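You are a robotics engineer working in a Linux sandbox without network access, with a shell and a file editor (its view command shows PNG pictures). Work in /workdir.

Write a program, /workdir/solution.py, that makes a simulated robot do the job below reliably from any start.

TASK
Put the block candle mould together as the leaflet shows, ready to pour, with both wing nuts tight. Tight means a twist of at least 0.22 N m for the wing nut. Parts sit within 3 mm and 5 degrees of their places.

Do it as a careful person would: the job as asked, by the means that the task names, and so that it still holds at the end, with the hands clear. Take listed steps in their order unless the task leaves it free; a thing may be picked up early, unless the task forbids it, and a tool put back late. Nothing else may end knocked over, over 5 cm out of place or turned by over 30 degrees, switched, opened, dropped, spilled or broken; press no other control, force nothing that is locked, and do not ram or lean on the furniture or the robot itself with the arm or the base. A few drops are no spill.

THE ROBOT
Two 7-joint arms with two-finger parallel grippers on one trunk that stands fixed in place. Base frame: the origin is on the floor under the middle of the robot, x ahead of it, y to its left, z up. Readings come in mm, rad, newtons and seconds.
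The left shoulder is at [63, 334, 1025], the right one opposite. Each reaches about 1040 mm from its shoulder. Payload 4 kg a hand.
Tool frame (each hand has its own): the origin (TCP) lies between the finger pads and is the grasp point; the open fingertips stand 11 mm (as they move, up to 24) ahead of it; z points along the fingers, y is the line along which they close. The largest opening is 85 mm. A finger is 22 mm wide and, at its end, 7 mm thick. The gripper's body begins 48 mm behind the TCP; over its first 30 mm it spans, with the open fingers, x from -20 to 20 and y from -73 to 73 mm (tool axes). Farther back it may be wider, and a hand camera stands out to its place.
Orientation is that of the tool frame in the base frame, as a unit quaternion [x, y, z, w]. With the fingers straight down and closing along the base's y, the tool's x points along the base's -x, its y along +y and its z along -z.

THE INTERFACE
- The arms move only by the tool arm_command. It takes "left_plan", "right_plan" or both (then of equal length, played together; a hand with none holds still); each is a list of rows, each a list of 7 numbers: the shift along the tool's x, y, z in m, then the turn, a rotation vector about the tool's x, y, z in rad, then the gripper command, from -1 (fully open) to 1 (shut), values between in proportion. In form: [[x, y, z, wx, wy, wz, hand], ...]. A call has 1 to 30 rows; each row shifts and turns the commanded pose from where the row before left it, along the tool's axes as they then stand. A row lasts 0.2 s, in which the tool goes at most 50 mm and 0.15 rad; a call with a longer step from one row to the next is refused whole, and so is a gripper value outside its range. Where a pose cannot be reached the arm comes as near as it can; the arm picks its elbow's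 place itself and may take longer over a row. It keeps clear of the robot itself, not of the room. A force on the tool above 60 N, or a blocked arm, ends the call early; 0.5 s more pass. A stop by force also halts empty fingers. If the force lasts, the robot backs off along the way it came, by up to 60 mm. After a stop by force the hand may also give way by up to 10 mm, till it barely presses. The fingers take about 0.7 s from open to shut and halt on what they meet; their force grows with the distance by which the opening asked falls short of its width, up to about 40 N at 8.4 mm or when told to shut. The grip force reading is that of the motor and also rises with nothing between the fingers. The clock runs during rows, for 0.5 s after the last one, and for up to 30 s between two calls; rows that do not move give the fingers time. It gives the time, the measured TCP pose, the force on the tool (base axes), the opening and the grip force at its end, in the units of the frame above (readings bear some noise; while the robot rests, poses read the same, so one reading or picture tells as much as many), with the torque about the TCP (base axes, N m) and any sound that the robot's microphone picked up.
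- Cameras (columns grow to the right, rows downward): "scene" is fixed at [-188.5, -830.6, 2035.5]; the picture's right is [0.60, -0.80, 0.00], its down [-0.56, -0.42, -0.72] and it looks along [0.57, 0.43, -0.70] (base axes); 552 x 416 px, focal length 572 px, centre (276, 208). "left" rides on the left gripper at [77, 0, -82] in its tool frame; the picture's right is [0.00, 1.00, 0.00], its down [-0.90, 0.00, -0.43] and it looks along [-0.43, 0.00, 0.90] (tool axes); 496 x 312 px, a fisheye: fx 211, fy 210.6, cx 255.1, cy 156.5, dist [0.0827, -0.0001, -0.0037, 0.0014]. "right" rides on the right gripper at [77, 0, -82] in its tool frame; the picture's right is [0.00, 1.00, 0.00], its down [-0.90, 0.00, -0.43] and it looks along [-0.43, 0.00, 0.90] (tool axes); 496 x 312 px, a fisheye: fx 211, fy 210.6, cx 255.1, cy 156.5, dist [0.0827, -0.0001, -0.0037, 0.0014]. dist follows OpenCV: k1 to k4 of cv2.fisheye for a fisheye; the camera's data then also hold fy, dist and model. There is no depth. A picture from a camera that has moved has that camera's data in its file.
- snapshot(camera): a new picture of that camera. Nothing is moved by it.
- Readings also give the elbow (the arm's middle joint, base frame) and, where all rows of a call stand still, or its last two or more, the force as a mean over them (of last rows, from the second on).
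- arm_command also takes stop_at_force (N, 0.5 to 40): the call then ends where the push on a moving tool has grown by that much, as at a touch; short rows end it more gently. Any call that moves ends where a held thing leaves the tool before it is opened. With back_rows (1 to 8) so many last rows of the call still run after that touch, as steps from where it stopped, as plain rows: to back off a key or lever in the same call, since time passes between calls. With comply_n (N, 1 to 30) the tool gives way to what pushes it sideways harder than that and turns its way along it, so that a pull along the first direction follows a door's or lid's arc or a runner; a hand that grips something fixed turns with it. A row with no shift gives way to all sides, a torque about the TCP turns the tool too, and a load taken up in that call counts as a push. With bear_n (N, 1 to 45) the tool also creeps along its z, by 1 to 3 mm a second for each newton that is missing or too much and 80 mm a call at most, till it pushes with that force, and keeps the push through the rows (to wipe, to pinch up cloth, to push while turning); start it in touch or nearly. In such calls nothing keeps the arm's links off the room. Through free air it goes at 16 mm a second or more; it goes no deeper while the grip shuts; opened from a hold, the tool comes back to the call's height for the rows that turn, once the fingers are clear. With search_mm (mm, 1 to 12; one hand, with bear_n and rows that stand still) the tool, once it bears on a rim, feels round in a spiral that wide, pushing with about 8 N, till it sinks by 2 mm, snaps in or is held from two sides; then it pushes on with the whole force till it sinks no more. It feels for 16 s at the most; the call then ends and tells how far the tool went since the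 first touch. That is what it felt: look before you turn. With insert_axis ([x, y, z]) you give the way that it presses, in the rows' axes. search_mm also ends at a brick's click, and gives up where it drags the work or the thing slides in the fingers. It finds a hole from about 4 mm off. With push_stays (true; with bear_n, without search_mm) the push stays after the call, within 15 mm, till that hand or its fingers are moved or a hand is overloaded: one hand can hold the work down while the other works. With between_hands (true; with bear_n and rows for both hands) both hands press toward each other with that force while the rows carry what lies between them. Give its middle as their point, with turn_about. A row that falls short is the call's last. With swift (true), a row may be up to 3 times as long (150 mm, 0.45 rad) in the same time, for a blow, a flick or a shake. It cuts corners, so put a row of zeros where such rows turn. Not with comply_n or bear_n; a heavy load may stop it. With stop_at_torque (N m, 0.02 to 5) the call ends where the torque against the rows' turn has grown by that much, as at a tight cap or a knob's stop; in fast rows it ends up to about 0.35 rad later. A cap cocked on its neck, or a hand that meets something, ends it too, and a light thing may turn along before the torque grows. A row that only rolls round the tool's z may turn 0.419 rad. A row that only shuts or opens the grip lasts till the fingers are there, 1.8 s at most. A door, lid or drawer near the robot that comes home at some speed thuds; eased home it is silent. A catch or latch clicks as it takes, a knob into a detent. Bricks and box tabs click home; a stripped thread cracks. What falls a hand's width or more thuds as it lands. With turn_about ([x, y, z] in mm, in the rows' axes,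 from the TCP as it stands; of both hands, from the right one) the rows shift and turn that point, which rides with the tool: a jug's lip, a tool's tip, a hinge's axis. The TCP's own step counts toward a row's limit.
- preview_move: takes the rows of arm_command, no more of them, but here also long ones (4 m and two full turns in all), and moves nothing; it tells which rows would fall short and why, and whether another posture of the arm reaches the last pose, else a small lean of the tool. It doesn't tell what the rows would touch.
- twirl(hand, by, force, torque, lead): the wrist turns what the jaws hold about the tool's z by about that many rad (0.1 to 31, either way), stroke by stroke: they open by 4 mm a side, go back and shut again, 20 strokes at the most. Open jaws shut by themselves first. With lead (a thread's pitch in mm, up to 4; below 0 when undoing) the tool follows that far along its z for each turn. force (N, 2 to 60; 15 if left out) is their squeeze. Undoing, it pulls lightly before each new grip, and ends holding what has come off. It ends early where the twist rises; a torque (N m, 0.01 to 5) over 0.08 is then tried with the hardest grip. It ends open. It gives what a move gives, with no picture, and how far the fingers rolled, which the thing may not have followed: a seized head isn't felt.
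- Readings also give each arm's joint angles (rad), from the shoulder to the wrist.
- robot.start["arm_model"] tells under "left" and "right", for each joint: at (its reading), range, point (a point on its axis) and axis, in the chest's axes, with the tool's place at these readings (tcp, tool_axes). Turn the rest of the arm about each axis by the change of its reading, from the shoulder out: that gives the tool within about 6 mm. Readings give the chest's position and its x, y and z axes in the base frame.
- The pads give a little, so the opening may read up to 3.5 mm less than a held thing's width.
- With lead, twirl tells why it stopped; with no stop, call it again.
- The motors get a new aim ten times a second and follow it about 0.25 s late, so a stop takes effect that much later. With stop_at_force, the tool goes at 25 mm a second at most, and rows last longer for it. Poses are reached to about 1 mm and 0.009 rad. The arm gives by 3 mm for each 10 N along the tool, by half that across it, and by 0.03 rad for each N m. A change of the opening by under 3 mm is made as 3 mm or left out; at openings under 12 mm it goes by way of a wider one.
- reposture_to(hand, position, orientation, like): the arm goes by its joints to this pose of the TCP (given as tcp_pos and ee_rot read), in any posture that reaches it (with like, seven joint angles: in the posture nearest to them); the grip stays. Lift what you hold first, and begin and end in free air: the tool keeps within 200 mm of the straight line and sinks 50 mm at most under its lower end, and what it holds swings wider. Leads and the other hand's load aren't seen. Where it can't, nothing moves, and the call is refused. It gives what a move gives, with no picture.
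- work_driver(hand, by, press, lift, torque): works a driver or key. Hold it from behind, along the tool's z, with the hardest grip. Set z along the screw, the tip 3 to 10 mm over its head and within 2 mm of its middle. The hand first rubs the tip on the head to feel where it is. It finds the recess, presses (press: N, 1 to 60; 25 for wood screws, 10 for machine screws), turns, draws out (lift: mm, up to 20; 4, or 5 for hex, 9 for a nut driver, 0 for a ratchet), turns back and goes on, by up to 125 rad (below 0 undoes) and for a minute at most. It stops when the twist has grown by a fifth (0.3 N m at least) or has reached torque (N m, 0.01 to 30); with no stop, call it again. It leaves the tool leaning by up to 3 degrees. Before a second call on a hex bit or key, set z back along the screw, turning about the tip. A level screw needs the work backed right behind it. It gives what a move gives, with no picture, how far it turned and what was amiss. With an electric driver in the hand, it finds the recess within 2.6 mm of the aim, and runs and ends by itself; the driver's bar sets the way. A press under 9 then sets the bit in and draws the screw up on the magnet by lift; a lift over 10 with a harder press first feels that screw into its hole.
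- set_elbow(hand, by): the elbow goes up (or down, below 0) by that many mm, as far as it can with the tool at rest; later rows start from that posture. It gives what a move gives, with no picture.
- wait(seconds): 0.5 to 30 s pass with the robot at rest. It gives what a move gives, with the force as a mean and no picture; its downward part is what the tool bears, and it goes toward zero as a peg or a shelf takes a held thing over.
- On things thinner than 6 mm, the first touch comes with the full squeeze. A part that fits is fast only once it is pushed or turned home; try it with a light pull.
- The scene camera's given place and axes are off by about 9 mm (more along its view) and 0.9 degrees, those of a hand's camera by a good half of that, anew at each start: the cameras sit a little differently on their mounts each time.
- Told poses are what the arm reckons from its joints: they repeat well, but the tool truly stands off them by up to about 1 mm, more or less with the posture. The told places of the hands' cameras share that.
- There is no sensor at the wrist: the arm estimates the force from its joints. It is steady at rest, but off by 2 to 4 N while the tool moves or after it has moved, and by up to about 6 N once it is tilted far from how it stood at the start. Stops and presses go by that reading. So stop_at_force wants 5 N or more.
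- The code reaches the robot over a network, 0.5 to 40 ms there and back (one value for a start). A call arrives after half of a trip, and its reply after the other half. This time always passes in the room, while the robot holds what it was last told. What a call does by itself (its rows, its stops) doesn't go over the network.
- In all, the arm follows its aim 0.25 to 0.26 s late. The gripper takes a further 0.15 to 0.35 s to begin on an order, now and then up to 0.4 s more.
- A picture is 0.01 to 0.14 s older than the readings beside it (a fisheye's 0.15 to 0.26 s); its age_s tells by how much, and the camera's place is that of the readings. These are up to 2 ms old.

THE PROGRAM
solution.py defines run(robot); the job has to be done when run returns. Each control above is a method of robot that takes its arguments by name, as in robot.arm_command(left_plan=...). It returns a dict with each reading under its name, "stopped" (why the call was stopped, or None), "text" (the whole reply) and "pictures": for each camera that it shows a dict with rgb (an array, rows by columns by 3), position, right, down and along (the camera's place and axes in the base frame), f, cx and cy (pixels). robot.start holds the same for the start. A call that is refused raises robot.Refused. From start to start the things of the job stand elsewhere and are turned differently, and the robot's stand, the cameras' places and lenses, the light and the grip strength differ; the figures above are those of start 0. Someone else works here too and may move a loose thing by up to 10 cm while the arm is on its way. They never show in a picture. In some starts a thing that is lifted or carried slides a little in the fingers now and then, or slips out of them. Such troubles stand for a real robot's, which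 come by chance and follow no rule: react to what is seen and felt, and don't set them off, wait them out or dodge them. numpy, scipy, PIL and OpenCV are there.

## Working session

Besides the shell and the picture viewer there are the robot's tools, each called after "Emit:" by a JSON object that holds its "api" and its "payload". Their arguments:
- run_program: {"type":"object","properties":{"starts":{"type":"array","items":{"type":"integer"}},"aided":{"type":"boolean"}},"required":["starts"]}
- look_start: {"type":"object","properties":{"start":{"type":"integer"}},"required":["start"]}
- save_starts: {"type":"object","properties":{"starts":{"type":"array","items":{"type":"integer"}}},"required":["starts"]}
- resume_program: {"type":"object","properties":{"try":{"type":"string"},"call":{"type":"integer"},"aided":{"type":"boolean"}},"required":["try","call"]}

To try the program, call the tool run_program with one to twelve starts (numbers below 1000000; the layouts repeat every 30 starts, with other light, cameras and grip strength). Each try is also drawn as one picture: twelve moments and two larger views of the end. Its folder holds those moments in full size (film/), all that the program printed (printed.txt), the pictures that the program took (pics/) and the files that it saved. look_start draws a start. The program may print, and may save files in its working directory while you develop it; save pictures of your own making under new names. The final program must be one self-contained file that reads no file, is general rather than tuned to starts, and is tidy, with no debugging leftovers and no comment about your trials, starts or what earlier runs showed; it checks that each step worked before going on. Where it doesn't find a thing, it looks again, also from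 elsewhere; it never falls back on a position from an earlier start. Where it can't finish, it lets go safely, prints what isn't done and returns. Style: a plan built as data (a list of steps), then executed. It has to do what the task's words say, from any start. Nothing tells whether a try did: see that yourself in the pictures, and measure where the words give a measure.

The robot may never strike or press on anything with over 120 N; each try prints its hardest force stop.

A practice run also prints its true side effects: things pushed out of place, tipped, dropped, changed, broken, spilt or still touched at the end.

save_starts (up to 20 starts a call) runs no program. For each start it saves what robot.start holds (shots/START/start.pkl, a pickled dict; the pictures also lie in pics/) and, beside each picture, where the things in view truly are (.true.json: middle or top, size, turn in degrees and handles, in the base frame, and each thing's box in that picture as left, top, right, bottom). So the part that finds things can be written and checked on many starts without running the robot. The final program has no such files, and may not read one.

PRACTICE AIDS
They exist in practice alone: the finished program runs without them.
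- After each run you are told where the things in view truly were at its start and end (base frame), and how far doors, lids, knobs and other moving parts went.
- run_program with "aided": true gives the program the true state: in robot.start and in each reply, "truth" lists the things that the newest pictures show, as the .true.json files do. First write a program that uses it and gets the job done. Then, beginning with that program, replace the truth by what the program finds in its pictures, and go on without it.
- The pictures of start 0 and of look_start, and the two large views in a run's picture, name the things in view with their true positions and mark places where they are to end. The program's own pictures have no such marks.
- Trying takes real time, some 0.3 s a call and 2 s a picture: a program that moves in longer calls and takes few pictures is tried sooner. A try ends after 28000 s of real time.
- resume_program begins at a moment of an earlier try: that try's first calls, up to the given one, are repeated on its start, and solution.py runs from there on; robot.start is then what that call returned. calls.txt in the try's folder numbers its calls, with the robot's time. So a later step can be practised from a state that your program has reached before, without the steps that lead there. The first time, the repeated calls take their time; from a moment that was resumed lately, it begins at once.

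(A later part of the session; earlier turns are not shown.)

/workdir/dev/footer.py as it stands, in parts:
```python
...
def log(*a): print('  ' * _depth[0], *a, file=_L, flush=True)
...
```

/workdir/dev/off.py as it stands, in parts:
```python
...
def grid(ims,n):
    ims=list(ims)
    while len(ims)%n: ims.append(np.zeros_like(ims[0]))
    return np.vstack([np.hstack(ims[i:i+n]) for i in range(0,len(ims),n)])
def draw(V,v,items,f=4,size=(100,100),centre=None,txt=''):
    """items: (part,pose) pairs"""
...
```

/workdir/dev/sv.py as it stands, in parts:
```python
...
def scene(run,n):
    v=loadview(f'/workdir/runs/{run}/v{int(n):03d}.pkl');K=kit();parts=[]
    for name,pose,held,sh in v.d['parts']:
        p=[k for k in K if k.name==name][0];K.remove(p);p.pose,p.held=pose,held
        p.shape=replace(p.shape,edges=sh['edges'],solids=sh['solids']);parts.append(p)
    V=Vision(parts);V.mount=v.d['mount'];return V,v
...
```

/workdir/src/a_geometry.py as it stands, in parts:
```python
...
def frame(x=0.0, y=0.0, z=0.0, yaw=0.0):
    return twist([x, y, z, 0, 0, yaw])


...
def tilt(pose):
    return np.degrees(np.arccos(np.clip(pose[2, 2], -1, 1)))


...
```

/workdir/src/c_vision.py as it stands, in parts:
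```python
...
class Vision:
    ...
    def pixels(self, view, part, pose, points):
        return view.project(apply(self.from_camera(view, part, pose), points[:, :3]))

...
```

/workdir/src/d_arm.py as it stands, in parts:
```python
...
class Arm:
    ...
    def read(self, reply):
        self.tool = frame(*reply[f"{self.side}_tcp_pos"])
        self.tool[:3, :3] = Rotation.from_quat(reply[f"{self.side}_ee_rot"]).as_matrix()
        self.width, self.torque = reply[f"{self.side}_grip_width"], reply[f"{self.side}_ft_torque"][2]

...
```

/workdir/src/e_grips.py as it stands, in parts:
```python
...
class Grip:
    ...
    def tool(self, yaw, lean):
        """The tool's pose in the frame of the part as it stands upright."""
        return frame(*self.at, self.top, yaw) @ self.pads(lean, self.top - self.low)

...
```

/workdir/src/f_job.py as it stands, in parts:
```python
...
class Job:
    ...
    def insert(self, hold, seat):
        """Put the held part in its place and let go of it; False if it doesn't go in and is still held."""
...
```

```bash
cd /workdir; for s in 9 12; do echo "#### $s"; sed -n '/=== step 3 /,$p' runs/030_start$s/log.txt | sed 's/  */ /g; s/ j \[.*//' | cut -c1-200 | head -60; done
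```

```text
#### 9
 === step 3 call 89 t153.5
 >put half [call 89 t153.5]
 >take half w2.8 at(21.6, 0) lean35 c5.3 [call 90 t154.4]
 view 19 call 93 [ 656.8 60.8 1070.3]
 >update half [call 93 t157.8]
 >locate half [call 93 t157.8]
 at [665.33 82.32 900. -91.77 0. ] TRUE [665.5 81.24 900. -92. ] tilt 0
 = False
 view 20 call 98 [ 656.7 61. 1033. ]
 = True [665.44 81.87 900. -92.38 0. ] w 2.7 TRUE [665.5 81.24 900. -92. ] tilt 0
 >insert half w2.8 at(21.6, 0) lean35 c5.3 [call 103 t169.3]
 >aim half w2.8 at(21.6, 0) lean35 c5.3 [call 103 t169.3]
 play {} [ 655.2 60.1 1056.1] yaw-3 f [2.1, 2.1, -1.6] T -0.06 w 0.0 stopped in row 5 (right hand): the held [] SLIP half moved [-1. -0. 51.]
 !! Slipped the part slipped out of the fingers
 !! Slipped the part slipped out of the fingers
 >let_go half False
 >locate half [call 106 t172.8]
 view 21 call 110 [ 546.5 90.2 1144.6]
 view 22 call 113 [ 614.2 34. 1145.9]
 view 23 call 116 [ 641.2 -50.8 1144.2]
 view 24 call 119 [ 698.5 -180.8 1071.8]
 view 25 call 122 [ 617. 15.4 1071.5]
 view 26 call 125 [ 685.5 -54.8 1089.5]
 search half False m0.37 [726. -55.] [([664.0, 67.0, 945.0], 0), ([584.0, 155.0, 945.0], 0)]
 view 27 call 128 [ 700.2 -211.7 1070.7]
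 view 28 call 131 [ 643.7 -11.5 1070.8]
 view 29 call 134 [ 699.6 -86.2 1089.7]
 search half False m0.37 [750. -87.] [([664.0, 67.0, 945.0], 0), ([584.0, 155.0, 945.0], 0)]
 view 30 call 137 [ 700.6 -226.8 1070.9]
 view 31 call 140 [ 670.4 -23.2 1070.1]
 view 32 call 143 [ 700. -103.2 1090.9]
 search half False m0.35 [ 774. -103.] [([664.0, 67.0, 945.0], 0), ([584.0, 155.0, 945.0], 0)]
 view 33 call 146 [ 559.6 -509.7 1144.2]
 view 34 call 149 [ 560. -350.3 1145.2]
 view 35 call 152 [ 559. -189.4 1145.5]
 view 36 call 155 [ 560. -30.3 1145.6]
 view 37 call 158 [ 559.2 130.2 1145.2]
 view 38 call 161 [ 700.1 -236.6 1072.3]
 view 39 call 164 [ 680.5 -31. 1071.1]
 view 40 call 167 [ 700.3 -111.8 1089.5]
 search half False m0.38 [ 782. -112.] [([664.0, 67.0, 945.0], 0), ([584.0, 155.0, 945.0], 0)]
 view 41 call 170 [ 700.5 -196.5 1071. ]
 view 42 call 173 [ 699.5 5.1 1070.2]
 view 43 call 176 [ 699.6 -71.8 1090.9]
 search half False m0.38 [834. -72.] [([664.0, 67.0, 945.0], 0), ([584.0, 155.0, 945.0], 0)]
 view 44 call 179 [ 625.9 -529.1 1069.7]
 view 45 call 182 [ 661. -319.3 1069.8]
 view 46 call 185 [ 677.9 -436.1 1089.7]
 search half False m0.38 [ 718. -436.] [([664.0, 67.0, 945.0], 0), ([584.0, 155.0, 945.0], 0)]
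 view 47 call 188 [ 598.2 195.8 1114.4]
 view 48 call 191 [ 601.2 70. 1114. ]
 view 49 call 194 [ 599.9 -59.7 1115.4]
 view 50 call 197 [ 599.5 -189.9 1115.4]
 view 51 call 200 [ 599.6 -320.1 1116.7]
 view 52 call 203 [ 600. -449.9 1115.4]
 view 53 call 206 [ 599.7 -580. 1114.7]
 view 54 call 209 [ 699.8 -237.3 1073.1]
 view 55 call 212 [ 675.5 -31.2 1070.1]
 view 56 call 215 [ 698.4 -111.9 1090.3]
 search half False m0.38 [ 778. -112.] [([664.0, 67.0, 945.0], 0), ([584.0, 155.0, 945.0], 0)]
#### 12
 === step 3 call 95 t153.8
 >put half [call 95 t153.8]
 >take half w2.8 at(21.6, 0) lean35 c5.1 [call 96 t154.7]
 view 20 call 99 [ 653.8 70.9 1071.1]
 >update half [call 99 t158.2]
 >locate half [call 99 t158.2]
 at [658.88 92.92 900. -80.74 0. ] TRUE [658.53 94.03 900. -80. ] tilt 0
 = False
 view 21 call 104 [ 653.7 69.8 1033.4]
 = True [658.52 93.44 900. -81.26 0. ] w 3.0 TRUE [658.53 94.03 900. -80. ] tilt 0
 >insert half w2.8 at(21.6, 0) lean35 c5.1 [call 107 t167.6]
 >aim half w2.8 at(21.6, 0) lean35 c5.1 [call 107 t167.6]
 view 22 call 110 [ 614.4 -221.1 1158.9]
 >sight_load [call 110 t174.1]
 load True [ 624.74 -199.76 1058.4 -91.31 0.21] m0.74 inhand [ 21.29 -9.62 100.58] TRUE [ 624.25 -198.75 1053. -91. ] tilt 0
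 >sight_base [call 110 t174.1]
 base True [ 625.2 -196.89 900. -90.91 0. ] m0.77 TRUE [ 626. -197. 900. -91.] tilt 0
 view 23 call 114 [ 614.6 -222. 1043. ]
 >sight_load [call 114 t181.3]
 load True [ 624.09 -200.04 942.55 -90.88 0.45] m0.67 inhand [ 21.44 -9.57 100.55] TRUE [ 624. -199.75 937. -90. ] tilt 0
 >sight_base [call 114 t181.3]
 base True [ 625.52 -197.2 900. -91.07 0. ] m0.72 TRUE [ 626. -197. 900. -91.] tilt 0
 = True
 >lower half w2.8 at(21.6, 0) lean35 c5.1 [call 114 t181.3]
 play {'stop_at_force': 6} [ 615.7 -218.3 1030.6] yaw-1 f [-2.1, 0.3, 0.0] T -0.09 w 3.0 stopped in row 6 (right hand): the force []
 = False
 >aim half w2.8 at(21.6, 0) lean35 c5.1 [call 118 t186.4]
 view 24 call 121 [ 616.1 -221.5 1155.3]
 >sight_load [call 121 t190.4]
 load True [ 625.57 -201.05 1056.21 -91.12 0.47] m0.74 inhand [21.29 -9.54 98.91] TRUE [ 625.25 -199.75 1049. -91. ] tilt 0
 >sight_base [call 121 t190.4]
 base True [ 625.61 -197.08 900. -90.64 0. ] m0.73 TRUE [ 626. -197. 900. -91.] tilt 0
 view 25 call 125 [ 615.6 -222.6 1041.4]
 >sight_load [call 125 t197.6]
 load True [ 625.2 -201.49 942.35 -90.66 0.05] m0.66 inhand [21.3 -9.41 99.03] TRUE [ 625. -200.75 936. -90. ] tilt 0
 >sight_base [call 125 t197.6]
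 base True [ 625.47 -197.02 900. -90.98 0. ] m0.72 TRUE [ 626. -197. 900. -91.] tilt 0
 = True
 >lower half w2.8 at(21.6, 0) lean35 c5.1 [call 125 t197.6]
 play {'stop_at_force': 6} [ 615.5 -218.6 1025.8] yaw-1 f [-1.2, -2.0, 1.7] T 0.06 w 3.0 stopped in row 7 (right hand): the force []
 play {'stop_at_force': 6} [ 616.6 -218.4 1025.8] yaw-0 f [0.0, -1.1, 1.0] T -0.07 w 3.0 stopped in row 5 (right hand): the force []
 play {'stop_at_force': 6} [ 615.9 -217.6 1025.9] yaw-1 f [-0.8, -2.0, 1.9] T 0.02 w 3.0 stopped in row 5 (right hand): the force []
 play {'stop_at_force': 6} [ 615. -217.7 1025.7] yaw-1 f [0.7, -0.7, 1.8] T -0.1 w 3.0 stopped in row 5 (right hand): the force []
 play {'stop_at_force': 6} [ 615.1 -218.4 1025.6] yaw-1 f [1.0, -2.8, 1.0] T 0.17 w 3.0 stopped in row 5 (right hand): the force []
 play {'stop_at_force': 6} [ 615.4 -218.7 1025.6] yaw-1 f [0.1, -1.0, 1.7] T 0.14 w 3.0 stopped in row 6 (right hand): the force []
 play {'stop_at_force': 6} [ 616. -218.5 1025.7] yaw-0 f [-0.8, -0.6, 1.5] T 0.08 w 3.0 stopped in row 5 (right hand): the force []
 = False
 >aim half w2.8 at(21.6, 0) lean35 c5.1 [call 173 t244.2]
 view 26 call 176 [ 615.2 -223.4 1153.6]
 >sight_load [call 176 t248.2]
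 load True [ 624.95 -202.47 1054.52 -90.84 0.24] m0.70 inhand [21.45 -9.31 99.01] TRUE [ 625. -201.75 1048. -90. ] tilt 0
 >sight_base [call 176 t248.2]
 base True [ 624.99 -196.95 900. -90.94 0. ] m0.76 TRUE [ 626. -197. 900. -91.] tilt 0
 view 27 call 180 [ 615.5 -223.3 1041.8]
 >sight_load [call 180 t255.4]
 load True [ 625.1 -202.65 942.65 -91.2 0.24] m0.76 inhand [21.24 -9.03 99.08] TRUE [ 625.25 -201.75 936. -91. ] tilt 0
 >sight_base [call 180 t255.4]
 base True [ 625.54 -197.48 900. -90.94 0. ] m0.64 TRUE [ 626. -197. 900. -91.] tilt 0
 = True
 >lower half w2.8 at(21.6, 0) lean35 c5.1 [call 180 t255.4]
```

```bash
cd /workdir && cat > lg2.sh <<'E'
#!/bin/bash
# lg2.sh RUN STEP [skip] [lines]: compact log with view numbers folded
sed -n "/=== step ${2:-2} /,\$p" /workdir/runs/$1/log.txt | sed "s/  */ /g; s/ j \[.*//; s/\[ /[/g; s/\. / /g; s/\.\]/]/g; s/stopped in row//; s/(right hand): //; s/{'stop_at_force': /F/; s/{'stop_at_torque': /Q/; s/ \[\]\$//; s/ \[call [0-9]* t[0-9.]*\]//; s/the force//; s/ f \[[^]]*\] T [-0-9.]*//" | grep -v '>sight\|>update\|>insert\|^ base True\|^ play Q.*w 1[34].[0-9]$\|^ = \(True\|False\)$' | awk '/^ view/{v=v" v"$2; next}{print (v?v:"") $0; v=""}' | cut -c1-190 | tail -n +${3:-1} | head -${4:-80}
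E
chmod +x lg2.sh; ./lg2.sh 030_start12 3 22 50; echo; ./lg2.sh 030_start29 4 1 50; python3 dev/sv.py 030_start9 21 22 23 030_start12 23 -p half -n 2
```

```text
 play F6} [616 -218.5 1025.7] yaw-0 w 3.0  5 
 >aim half w2.8 at(21.6, 0) lean35 c5.1
 v26 load True [624.95 -202.47 1054.52 -90.84 0.24] m0.70 inhand [21.45 -9.31 99.01] TRUE [625 -201.75 1048 -90 ] tilt 0
 v27 load True [625.1 -202.65 942.65 -91.2 0.24] m0.76 inhand [21.24 -9.03 99.08] TRUE [625.25 -201.75 936 -91 ] tilt 0
 >lower half w2.8 at(21.6, 0) lean35 c5.1
 play F6} [616 -218.5 1033.3] yaw-1 w 3.0  4 
 play F6} [617.4 -219 1034.2] yaw-1 w 3.0  5 
 play F6} [616.6 -218.1 1025.9] yaw-1 w 3.0  9 
 play F6} [615.5 -217.7 1025.8] yaw-1 w 3.0  5 
 play F6} [615.9 -218.7 1025.5] yaw-1 w 3.0  6 
 play F6} [615.8 -218.8 1025.6] yaw-1 w 3.0  5 
 play F6} [616.8 -218.8 1025.9] yaw-1 w 3.0  5 
 >aim half w2.8 at(21.6, 0) lean35 c5.1
 v28 load True [625.56 -202.35 1054.75 -91.06 0.16] m0.76 inhand [21.48 -8.74 99.2 ] TRUE [625.25 -201.75 1048 -91 ] tilt 1
 v29 load True [624.66 -202.22 942.03 -90.97 0.35] m0.67 inhand [21.22 -8.81 99.2 ] TRUE [624.25 -201.75 935 -91 ] tilt 1
 >lower half w2.8 at(21.6, 0) lean35 c5.1
 play F6} [616.2 -218.1 1033.4] yaw-0 w 3.0  4 
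 play F6} [617.1 -218.5 1025.8] yaw-1 w 3.0  9 
 play F6} [616.5 -218.2 1025.8] yaw-1 w 3.0  6 
 play F6} [615.7 -218 1025.7] yaw-1 w 3.0  5 
 play F6} [615.3 -218.1 1025.9] yaw-1 w 3.0  5 
 play F6} [615.9 -218.7 1025.6] yaw-1 w 3.0  5 
 play F6} [616.8 -218.5 1025.9] yaw-1 w 3.0  5 
 play F6} [618.2 -218.3 1026.2] yaw-1 w 3.0  5 
 play F6} [617.9 -217.5 1026.4] yaw-1 w 3.0  5 
 play F6} [616.6 -216.5 1026.7] yaw-1 w 3.0  5 
 play F6} [616 -217.2 1026.1] yaw-1 w 3.0  6 
 play F6} [614.7 -218.2 1026 ] yaw-1 w 3.0  5 
 play F6} [614.5 -218.7 1026.1] yaw-1 w 3.0  5 
 play F6} [615.6 -219.3 1025.8] yaw-1 w 3.0  5 
 play F6} [616.2 -219.6 1025.8] yaw-1 w 3.0  6 
 play F6} [617.1 -219.5 1026.1] yaw-1 w 3.0  5 
 play F6} [618.1 -219.1 1026.5] yaw-1 w 3.0  5 
 >let_go half True
 >set_down
 play F6} [653.2 70 1006.1] yaw9 w 3.0  8 
 >locate half
 v30 v31 v32 v33 v34 v35 search half False m0.72 [719 -67] [([660.0, 79.0, 945.0], 0), ([655.0, 169.0, 945.0], 0)]
 v36 v37 v38 search half False m0.72 [715 245] [([660.0, 79.0, 945.0], 0), ([655.0, 169.0, 945.0], 0)]
 v39 v40 v41 search half False m0.72 [695 209] [([660.0, 79.0, 945.0], 0), ([655.0, 169.0, 945.0], 0)]
 v42 v43 v44 v45 v46 v47 v48 v49 search half False m0.72 [734 -124] [([660.0, 79.0, 945.0], 0), ([655.0, 169.0, 945.0], 0)]
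 v50 v51 v52 search half False m0.72 [794 -160] [([660.0, 79.0, 945.0], 0), ([655.0, 169.0, 945.0], 0)]
 v53 v54 v55 search half False m0.72 [726 -388] [([660.0, 79.0, 945.0], 0), ([655.0, 169.0, 945.0], 0)]
 v56 v57 v58 v59 v60 v61 v62 v63 v64 v65 search half False m0.72 [814 -144] [([660.0, 79.0, 945.0], 0), ([655.0, 169.0, 945.0], 0)]
 v66 v67 v68 search half False m0.72 [734 -132] [([660.0, 79.0, 945.0], 0), ([655.0, 169.0, 945.0], 0)]
 v69 v70 v71 search half False m0.34 [734 -396] [([660.0, 79.0, 945.0], 0), ([655.0, 169.0, 945.0], 0)]
 !! Trouble the half can't be found
 !! Trouble the half can't be found
 >withdraw

 === step 4 call 212 t322.3
 >put half
 >take half w2.8 at(21.6, 0) lean40 c7.3
 v50 >locate half
 at [634.49 76.6 900 -100.25 0 ] TRUE [634.47 77.03 900 -100 ] tilt 0
 v51 = True [634.32 76.37 900 -99.97 0 ] w 2.9 TRUE [634.47 77.03 900 -100 ] tilt 0
 >aim half w2.8 at(21.6, 0) lean40 c7.3
 v52 load True [633.3 -222.99 1049.76 -106.99 0.38] m0.80 inhand [22.06 -8.89 109.59] TRUE [633.64 -220.53 1046 -109 ] tilt 4
 play F10} [618.8 -243.1 1120.6] yaw-17 w 0.0  7 
 >aim half w2.8 at(21.6, 0) lean40 c7.3
 v53 load False [633.34 -223.48 1055.33 -106.73 0.44] m0.09 inhand [22.06 -8.89 109.59] TRUE [636.83 -210.63 920 73 ] tilt 15
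 >aim half w2.8 at(21.6, 0) lean40 c7.3
 v54 load False [634.66 -225.13 1054.76 -106.62 0.29] m0.10 inhand [22.06 -8.89 109.59] TRUE [633.83 -221.63 920 73 ] tilt 0
 >aim half w2.8 at(21.6, 0) lean40 c7.3
 v55 load False [634.66 -225.13 1054.76 -106.62 0.29] m0.07 inhand [22.06 -8.89 109.59] TRUE [633.83 -221.63 920 73 ] tilt 0
 >let_go half True
 >set_down
 >locate half
 v56 v57 v58 v59 v60 v61 search half False m0.07 [738 -64] [([547.0, -269.0, 923.0], 110), ([638.0, -208.0, 965.0], 0)]
 v62 v63 v64 search half False m0.07 [722 228] [([547.0, -269.0, 923.0], 110), ([638.0, -208.0, 965.0], 0)]
 v65 v66 v67 search half False m0.07 [734 180] [([547.0, -269.0, 923.0], 110), ([638.0, -208.0, 965.0], 0)]
 v68 v69 v70 v71 v72 v73 v74 v75 search half False m0.07 [766 -112] [([547.0, -269.0, 923.0], 110), ([638.0, -208.0, 965.0], 0)]
 v76 v77 v78 search half False m0.07 [726 -388] [([547.0, -269.0, 923.0], 110), ([638.0, -208.0, 965.0], 0)]
 v79 v80 v81 search half False m0.07 [786 -136] [([547.0, -269.0, 923.0], 110), ([638.0, -208.0, 965.0], 0)]
 v82 v83 v84 v85 v86 v87 v88 v89 v90 v91 search half False m0.07 [818 -136] [([547.0, -269.0, 923.0], 110), ([638.0, -208.0, 965.0], 0)]
 v92 v93 v94 search half False m0.42 [738 -388] [([547.0, -269.0, 923.0], 110), ([638.0, -208.0, 965.0], 0)]
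 v95 v96 v97 search half False m0.42 [750 -136] [([547.0, -269.0, 923.0], 110), ([638.0, -208.0, 965.0], 0)]
 !! Trouble the half can't be found
 !! Trouble the half can't be found
 >withdraw
```

View /workdir/view/a.png

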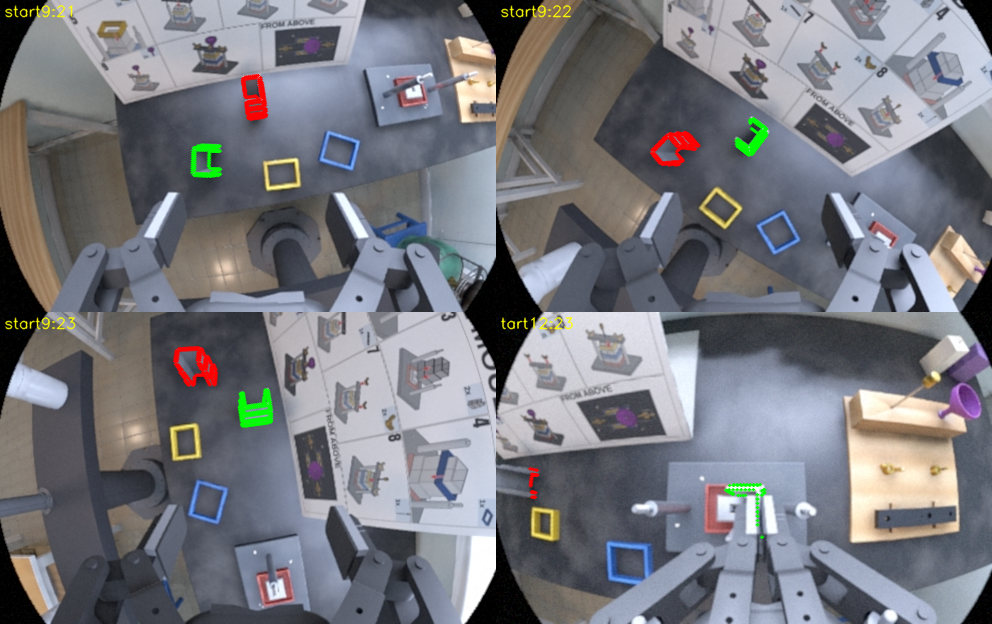

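```bash
cd /workdir && ./lg2.sh 030_start29 3 1 40; echo ------; ./lg2.sh 030_start11 8 1 40; echo -----; ./lg2.sh 030_start17 12 1 30; grep -A30 "=== step 12" runs/030_start17/log.txt | grep view; echo; ./lg2.sh 030_start19 11 1 50;  python3 - <<'E'
import sys;sys.path.insert(0,'/workdir/dev')
from sv import *
ims=[]
for run,n in (('030_start29',52),('030_start12',22),('030_start12',24)):
    V,v=scene(run,n);p=[p for p in V.parts if p.held][0];c=V.pixels(v,p,p.pose,p.shape.edges).mean(0)
    print([t for t in v.truth if 'half' in t['name']][:2] if n==52 else '')
    ims+=[draw(V,v,[],5,(90,80),c)]
    ims+=[draw(V,v,[(p,p.pose)],5,(90,80),c)]
cv2.imwrite('view/a.png',grid(ims[::2]+ims[1::2],3))
E
```

```text
 === step 3 call 150 t236.4
 >put half
 >take half w2.8 at(21.6, 0) lean35 c5.2
 v40 >locate half
 at [669.73 164.97 900 -62.36 0 ] TRUE [679.47 144.3 900 117 ] tilt 0
 = False [669.73 164.97 900 -62.36 0 ] w 85.3 TRUE [679.47 144.3 900 117 ] tilt 0
 >take half w2.8 at(21.6, 0) lean35 c5.1
 v41 >locate half
 at [680 144.84 900 117.82 0 ] TRUE [679.47 144.3 900 117 ] tilt 0
 = False [680 144.84 900 117.82 0 ] w 85.3 TRUE [679.47 144.3 900 117 ] tilt 0
 >take half w2.8 at(21.6, 0) lean35 c5.2
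 v42 >locate half
 at [680.09 144.15 900 117.6 0 ] TRUE [679.47 144.3 900 117 ] tilt 0
 v43 = True [679.75 144.25 900 116.38 0 ] w 2.9 TRUE [679.47 144.3 900 117 ] tilt 0
 >aim half w2.8 at(21.6, 0) lean35 c5.2
 v44 load True [637.67 -218.47 1055.61 73 0.11] m0.53 inhand [22.61 9.95 104.95] TRUE [636.83 -217.63 1051 73 ] tilt 1
 v45 load True [635.86 -218.66 941.73 73.31 0.19] m0.66 inhand [23.05 9.69 105.05] TRUE [634.83 -217.63 937 73 ] tilt 1
 >lower half w2.8 at(21.6, 0) lean35 c5.2
 play F6} [632.2 -195.7 1029.1] yaw-17 w 2.9  8 
 >seated half w2.8 at(21.6, 0) lean35 c5.2
 >gap half w2.8 at(21.6, 0) lean35 c5.2
 v46 v47 gap 1.0 [-0.01 0.64 -0.21 0.24 -0.26 0.62] [634.82 -220.64 919.79 73.84 0.36] m0.69 TRUE [633.83 -220.63 920 73 ] tilt 0
 >press_half half w2.8 at(21.6, 0) lean35 c5.2
 >press
 >gap half w2.8 at(21.6, 0) lean35 c5.2
 v48 v49 gap 1.2 [0.02 0.9 -0.33 0.48 -0.34 0.54] [634.17 -220.36 919.67 73.68 0.59] m0.65 TRUE [633.83 -220.63 920 73 ] tilt 0
 === step 4 call 212 t322.3
 >put half
 >take half w2.8 at(21.6, 0) lean40 c7.3
 v50 >locate half
 at [634.49 76.6 900 -100.25 0 ] TRUE [634.47 77.03 900 -100 ] tilt 0
 v51 = True [634.32 76.37 900 -99.97 0 ] w 2.9 TRUE [634.47 77.03 900 -100 ] tilt 0
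 >aim half w2.8 at(21.6, 0) lean40 c7.3
 v52 load True [633.3 -222.99 1049.76 -106.99 0.38] m0.80 inhand [22.06 -8.89 109.59] TRUE [633.64 -220.53 1046 -109 ] tilt 4
 play F10} [618.8 -243.1 1120.6] yaw-17 w 0.0  7 
 >aim half w2.8 at(21.6, 0) lean40 c7.3
 v53 load False [633.34 -223.48 1055.33 -106.73 0.44] m0.09 inhand [22.06 -8.89 109.59] TRUE [636.83 -210.63 920 73 ] tilt 15
 >aim half w2.8 at(21.6, 0) lean40 c7.3
 v54 load False [634.66 -225.13 1054.76 -106.62 0.29] m0.10 inhand [22.06 -8.89 109.59] TRUE [633.83 -221.63 920 73 ] tilt 0
 >aim half w2.8 at(21.6, 0) lean40 c7.3
------
 === step 8 call 304 t433.4
 >put bridge
 >take bridge w24 at(0, 0) lean0 c3.7
 v50 >locate bridge
 at [586.1 -454.82 916 -89.55 0 ] TRUE [587 -454 916 -90] tilt 0
 v51 = True [586.41 -454.95 916 -89.54 0 ] w 24.2 TRUE [587 -454 916 -90] tilt 0
 >aim bridge w24 at(0, 0) lean0 c3.7
 play {} [587 -454.8 1040.3] yaw-89 w 12.9  9 the held [] SLIP bridge moved [1 0 97]
 !! Slipped the part slipped out of the fingers
 !! Slipped the part slipped out of the fingers
 >let_go bridge False
 >locate bridge
 v52 v53 v54 v55 v56 v57 search bridge True m0.50 [717 -484] [702.97 -461.97 932.07] tilt 85 [([589.0, -454.0, 921.0], 0)]
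 at [697.99 -462.01 931.67 90.5 85.34] TRUE [589 -454 916 -97] tilt 0
 v58 >locate bridge
 at [697.53 -462.91 931.67 90.55 85.34] TRUE [589 -454 916 -97] tilt 0
 >make_room
 !! Trouble there is no room to take the bridge
 !! Trouble there is no room to take the bridge
 >withdraw
-----
 === step 12 call 646 t1001.8
 >put funnel
 >take funnel w44.5 at(0, 0) lean20 c0.6
 v77 >locate funnel
 at [715.88 -504.5 930 0 0 ] TRUE [716 -505 930 -98] tilt 0
 v78 = True [715.89 -504.72 930 0 0 ] w 45.6 TRUE [716 -505 930 -98] tilt 0
 >aim funnel w44.5 at(0, 0) lean20 c0.6
 >reposture
 !! Refused it found no way there; nothing moved
 !! Refused it found no way there; nothing moved
 !! Refused it found no way there; nothing moved
 !! Refused it found no way there; nothing moved
 >withdraw
 >let_go funnel True
 >set_down
 >reposture
 !! Refused it found no way there; nothing moved
 !! Refused it found no way there; nothing moved
 !! Refused it found no way there; nothing moved
     view 77 call 650 [ 709.6 -504.8 1068.4] j [-3.  -1.  -1.6  0.9 -1.4  1.7  0.8]
     view 78 call 655 [ 710.2 -504.4 1036.7] j [-3.  -1.  -1.6  1.  -1.4  1.6  0.8]

 === step 11 call 601 t941.9
 >put pin
 >take pin w11 at(0, 0) lean25 c0.4
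 v77 >locate pin
 at [739.88 -381.55 912 0 0 ] TRUE [741 -381 912 -82] tilt 1
 v78 = True [740.09 -381.22 912 0 0 ] w 10.8 TRUE [741 -381 912 -82] tilt 1
 >aim pin w11 at(0, 0) lean25 c0.4
 v79 load True [628.07 -201.35 1055.27 27.19 2.86] m0.59 inhand [-8.51 0.44 126.43] TRUE [634 -203 1055 -55] tilt 0
 v80 load True [630.42 -198.32 1030 27.67 2.3 ] m0.65 inhand [-8.39 1.18 126.29] TRUE [635 -203 1030 -56] tilt 3
 v81 load True [631.34 -200.07 1029.94 27.73 1.88] m0.68 inhand [-8.64 1.83 126.03] TRUE [637 -206 1029 -57] tilt 5
 v82 load True [630.42 -203.81 1030.36 25.9 1.44] m0.73 inhand [-9.1 1.93 125.55] TRUE [638 -208 1030 -59] tilt 7
 >lower pin w11 at(0, 0) lean25 c0.4
 play F6} [626.8 -209.5 1126.3] yaw23 w 10.8  14 the forc
 >aim pin w11 at(0, 0) lean25 c0.4
 v83 load True [629.7 -207.95 1056.25 25.41 2.73] m0.64 inhand [-9.44 1.4 125.15] TRUE [640 -208 1056 -58] tilt 9
 v84 load True [629.06 -209.15 1029.72 24.63 3.53] m0.74 inhand [-10.22 1.05 124.61] TRUE [642 -205 1029 -57] tilt 9
 v85 load True [632.94 -206.71 1031.04 24.86 1.98] m0.70 inhand [-10.5 0.77 124.24] TRUE [644 -201 1031 -56] tilt 12
 v86 load True [634.14 -204.53 1030.08 25.59 1.06] m0.72 inhand [-10.57 0.57 124.25] TRUE [644 -199 1030 -55] tilt 13
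 >lower pin w11 at(0, 0) lean25 c0.4
 play F6} [624.5 -212.7 1117.7] yaw27 w 10.8  18 the forc
 play F6} [628 -213 1049] yaw27 w 10.8  8 
 >seated pin w11 at(0, 0) lean25 c0.4
 >gap pin w11 at(0, 0) lean25 c0.4
 v87 v88 gap inf [-0.8 -0.33 5.83 0.04 -0.19 0 ] [634.3 -208.52 928.83 26.31 0.2 ] m0.26 TRUE [718 -186 894 163] tilt 88
 >locate pin
 v89 v90 v91 v92 v93 v94 search pin True m0.54 [632 -151] [647.11 -153.1 984.5 ] tilt 16 [([718.0, -186.0, 904.0], 88)]
 at [661.26 -160.38 930.29 -27.25 16.35] TRUE [718 -186 894 163] tilt 88
 >take pin w11 at(0, 0) lean25 c4.4
 v95 >locate pin
 at [660.06 -166.6 930.29 -7.62 16.35] TRUE [718 -186 894 163] tilt 88
 v96 = True [658.31 -167.47 930.29 -10.77 16.35] w 10.8 TRUE [718 -186 894 163] tilt 88
 >aim pin w11 at(0, 0) lean25 c4.4
 play {} [624.3 -142.2 1102.6] yaw-13 w 0.0  5 the held [] SLIP pin moved [-0 -0 52]
 !! Slipped the part slipped out of the fingers
 !! Slipped the part slipped out of the fingers
 >let_go pin False
 >locate pin
 v97 v98 v99 v100 v101 v102 search pin False m0.49 [624 -259] [([718.0, -186.0, 904.0], 88)]
 v103 v104 v105 search pin False m0.49 [632 -275] [([718.0, -186.0, 904.0], 88)]
 v106 v107 v108 search pin False m0.37 [632 -151] [([718.0, -186.0, 904.0], 88)]
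 v109 v110 v111 v112 v113 v114 v115 v116 search pin True m0.91 [730 -140] [719 -186.47 903.04] tilt 87 [([718.0, -186.0, 904.0], 88)]
 at [704.33 -240.96 900.17 -105.07 87.09] TRUE [718 -186 894 163] tilt 88
 v117 >locate pin
 at [704.48 -240.01 900.17 -104.96 87.09] TRUE [718 -186 894 163] tilt 88
 >make_room
 !! Trouble there is no room to take the pin
 !! Trouble there is no room to take the pin
 >withdraw
[{'name': 'mould half', 'centre': [629.0, -234.0, 1092.0], 'size': [28.0, 47.0, 90.0], 'yaw': -109.0, 'tilt': 4, 'foot_top_z': [1046.0, 1138.0]}, {'name': 'mould half', 'centre': [638.0, -207.0, 965.0], 'size': [28.0, 47.0, 90.0], 'yaw': 73.0, 'tilt': 0, 'foot_top_z': [920.0, 1010.0]}]
```

View /workdir/view/a.png

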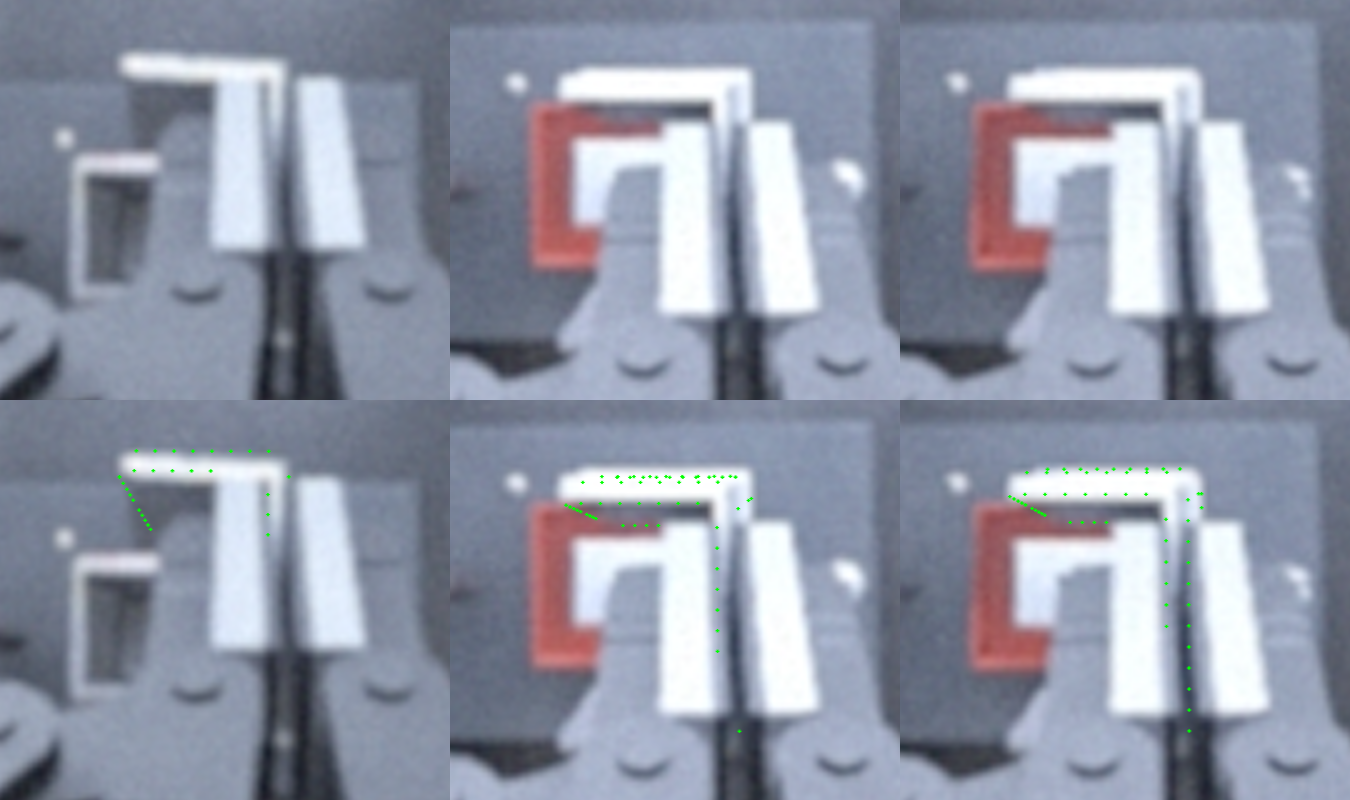

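```bash
cd /workdir && python3 - <<'E'
import sys;sys.path.insert(0,'/workdir/dev')
from sv import *
import re
ims=[]
L=[('030_start19',79),('030_start19',80),('030_start19',83)]
for s in (5,13,15):
    run=f'030_start{s}';t=open(f'runs/{run}/log.txt').read().split('>aim pin')[1];L.append((run,int(re.findall(r'view (\d+)',t)[1])))
for run,n in L:
    V,v=scene(run,n);p=[p for p in V.parts if p.held][0];c=V.pixels(v,p,p.pose,np.array([[0,0,70.]]))[0]
    ims+=[draw(V,v,[],5,(48,80),c,f'{run[9:]}:{n}')]
    ims+=[draw(V,v,[(p,p.pose)],5,(48,80),c)]
cv2.imwrite('view/a.png',grid(ims[::2]+ims[1::2],6))
E
for s in 5 13 22 15 16 17 20; do ./lg2.sh 030_start$s 11 1 14 | sed '/step 12/,$d' | grep 'load\|play\|gap [0-9i]' ; echo; done
```

```text
 v71 load True [656.92 -231.66 1054.53 7.83 0.27] m0.89 inhand [-8.2 0.26 126 ] TRUE [658 -232 1054 -84] tilt 1
 v72 load True [652.54 -231.42 1030.64 6.86 1.91] m0.83 inhand [-8.68 0.02 125.64] TRUE [658 -231 1030 -85] tilt 1
 v73 load True [658.74 -231.1 1029.81 7.08 0.48] m0.83 inhand [-8.56 -0.07 125.76] TRUE [661 -231 1030 -85] tilt 3
 play F6} [649.5 -236.7 1145.9] yaw7 w 10.7  5 
 v74 load True [657.15 -230.6 1055.17 6.66 0.05] m0.85 inhand [-8.24 -0.12 125.52] TRUE [660 -231 1055 -85] tilt 2

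 v89 load True [678.03 -226.98 1056.3 4.88 0.86] m0.91 inhand [-7.61 0.62 127.1 ] TRUE [679 -227 1056 -79] tilt 1
 v90 load True [677.93 -227.51 1030.36 4.34 0.14] m0.90 inhand [-7.81 0.61 127.03] TRUE [678 -227 1030 -80] tilt 1
 play F6} [671 -231.6 1147 ] yaw4 w 10.9  5 
 v91 load True [678.73 -227.73 1055.09 4.86 0.33] m0.92 inhand [-7.56 0.59 126.93] TRUE [679 -227 1055 -79] tilt 1
 v92 load True [677.59 -226.89 1029.53 4.92 0.18] m0.91 inhand [-7.8 0.63 126.79] TRUE [678 -226 1029 -79] tilt 1

 v98 load True [627.53 -206.08 1053.08 16.57 0.41] m0.74 inhand [-8.15 0.48 127.18] TRUE [627 -206 1053 -81] tilt 1
 v99 load True [623.86 -207.49 1030.18 16.41 0.36] m0.69 inhand [-8.12 0.43 127.17] TRUE [624 -207 1030 -81] tilt 0
 v100 v101 gap 1.0 [0.32 0.09 -0.36 -0.01 0.33 -0 ] [627.62 -211.71 922.64 16.53 0.33] m0.78 TRUE [627 -211 923 -81] tilt 0

 v71 load True [625.23 -227.62 1054.63 -2.2 0.96] m0.88 inhand [-7.57 0.85 127.51] TRUE [624 -229 1055 -76] tilt 1
 v72 load True [624.71 -228.23 1029.25 -2.73 0.28] m0.95 inhand [-7.65 0.85 127.65] TRUE [624 -228 1030 -77] tilt 1
 v73 v74 gap 1.5 [-0.04 0.65 1.24 0.69 0.09 -0 ] [624.14 -231.42 924.24 -2.46 0.69] m0.87 TRUE [623 -233 923 -77] tilt 0

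 v76 load True [613.93 -212.45 1054.11 18.61 1.05] m0.92 inhand [-7.21 1.04 127.3 ] TRUE [614 -213 1054 -77] tilt 1
 v77 load True [612.84 -213.42 1030.17 18.08 0.15] m0.86 inhand [-7.07 1.08 127.34] TRUE [613 -213 1030 -77] tilt 1
 play F6} [608.3 -219.3 1147.1] yaw18 w 10.8  5 
 v78 load True [614.29 -213.23 1054.89 18.72 0.82] m0.93 inhand [-6.97 1.35 127.5 ] TRUE [614 -213 1055 -77] tilt 1
 v79 load True [613.71 -214.2 1030.11 17.59 0.26] m0.92 inhand [-7 1.25 127.58] TRUE [614 -213 1031 -78] tilt 1

 v73 load True [611.36 -216.32 1053.94 21.23 0.71] m0.86 inhand [-6.94 0.29 126.96] TRUE [611 -216 1054 -76] tilt 1
 v74 load True [609.29 -216.67 1030 21.14 0.22] m0.82 inhand [-6.93 0.13 127.13] TRUE [610 -216 1030 -76] tilt 0
 v75 v76 gap 1.2 [0.71 0.14 0.96 0.1 -0.32 -0 ] [612.94 -221.1 923.96 21.16 0.34] m0.90 TRUE [612 -221 923 -77] tilt 0

 v82 load True [622.6 -220.61 1055.18 12.5 0.44] m0.87 inhand [-8.45 0.08 127.32] TRUE [623 -221 1056 -89] tilt 1
 v83 load True [621.71 -221.25 1030.11 12.52 0.42] m0.90 inhand [-8.46 -0.07 127.43] TRUE [621 -222 1029 -89] tilt 1
 play F6} [614.5 -228.1 1051.7] yaw13 w 10.8  21 the forc
 v84 v85 gap 1.6 [-0 1.32 0.85 1.05 0.09 0 ] [621.75 -224.73 923.85 12.75 1.05] m0.93 TRUE [622 -227 923 -88] tilt 0
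```

View /workdir/view/a.png

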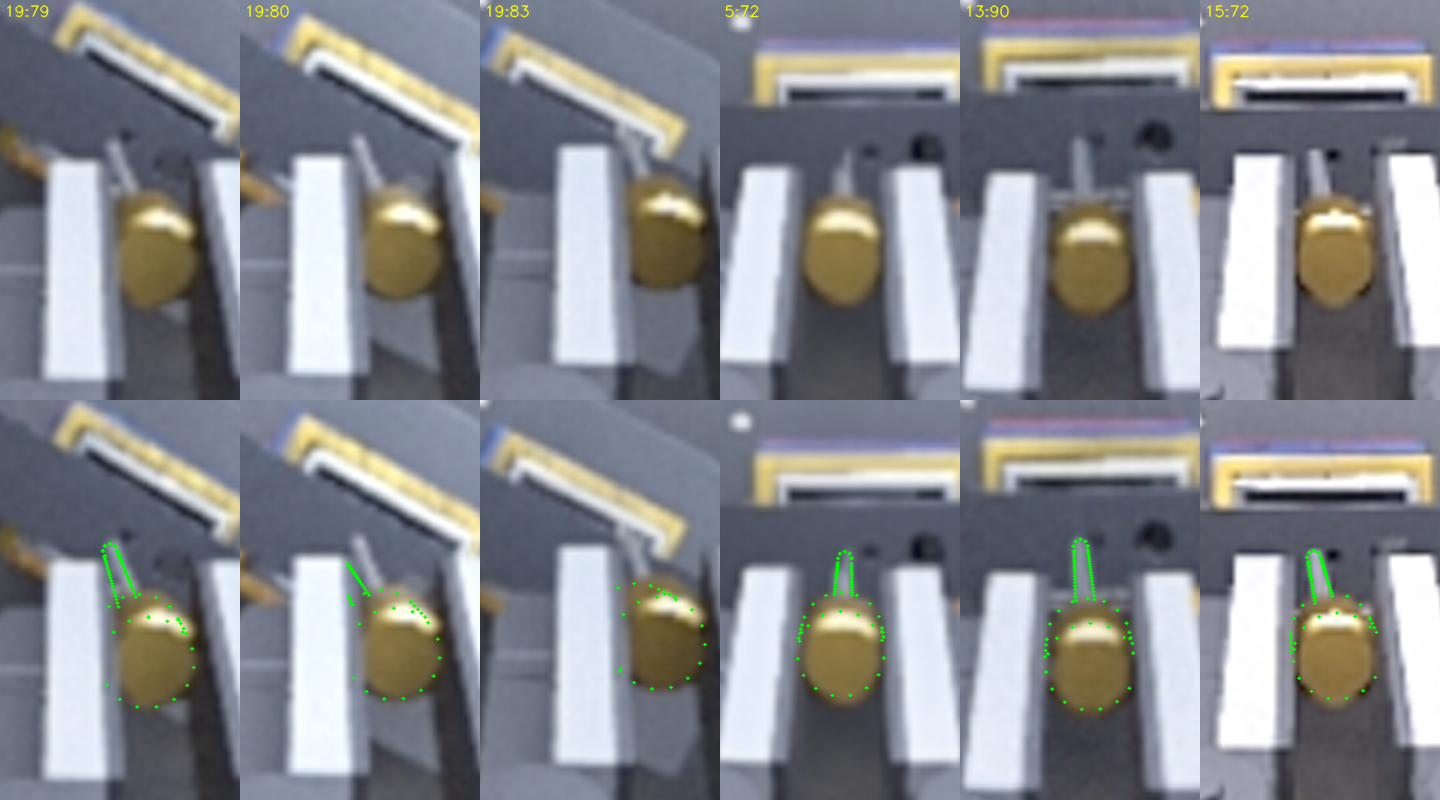

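```bash
cd /workdir && grep "mount" runs/030_start19/log.txt; python3 - <<'E'
import sys;sys.path.insert(0,'/workdir/dev')
from sv import *
import re
ims=[]
L=[('030_start19',79),('030_start19',80),('030_start5',71),('030_start5',72),('030_start22',99)]
for run,n in L:
    V,v=scene(run,n);p=[p for p in V.parts if p.held][0];c=V.pixels(v,p,p.pose,np.array([[0,0,40.]]))[0]
    t=[t for t in v.truth if 'pin' in t['name']][0];print(t,'prior',(v.tool@p.pose)[:3,3],tilt(v.tool@p.pose))
    true=np.linalg.inv(v.tool)@frame(*t['centre'][:2],t['centre'][2]-56.5)
    ims+=[draw(V,v,[],7,(40,50),c,f'{run[9:]}:{n}')]
    ims+=[draw(V,v,[(p,p.pose),(p,true)],7,(40,50),c)]
cv2.imwrite('view/a.png',grid(ims[::2]+ims[1::2],5))
E
```

```text
   mount [-9.11  0.59  2.92 -0.03 -0.42 -0.21]
{'name': 'wick pin', 'centre': [634.0, -203.0, 1112.0], 'size': [11.0, 11.0, 113.0], 'yaw': -55.0, 'tilt': 0, 'foot_top_z': [1055.0, 1168.0]} prior [ 632.96 -202.91 1055.18] 0.2522772086440416
{'name': 'wick pin', 'centre': [635.0, -203.0, 1087.0], 'size': [11.0, 11.0, 113.0], 'yaw': -56.0, 'tilt': 3, 'foot_top_z': [1030.0, 1143.0]} prior [ 632.54 -202.57 1029.79] 0.1913511165508778
{'name': 'wick pin', 'centre': [658.0, -232.0, 1111.0], 'size': [11.0, 11.0, 113.0], 'yaw': -84.0, 'tilt': 1, 'foot_top_z': [1054.0, 1168.0]} prior [ 656.19 -231.8  1054.62] 0.18174413337582193
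{'name': 'wick pin', 'centre': [658.0, -231.0, 1087.0], 'size': [11.0, 11.0, 113.0], 'yaw': -85.0, 'tilt': 1, 'foot_top_z': [1030.0, 1143.0]} prior [ 656.71 -231.3  1030.53] 0.20144197646798326
{'name': 'wick pin', 'centre': [624.0, -207.0, 1087.0], 'size': [11.0, 11.0, 113.0], 'yaw': -81.0, 'tilt': 0, 'foot_top_z': [1030.0, 1143.0]} prior [ 624.49 -207.09 1030.21] 0.10256094759144947
```

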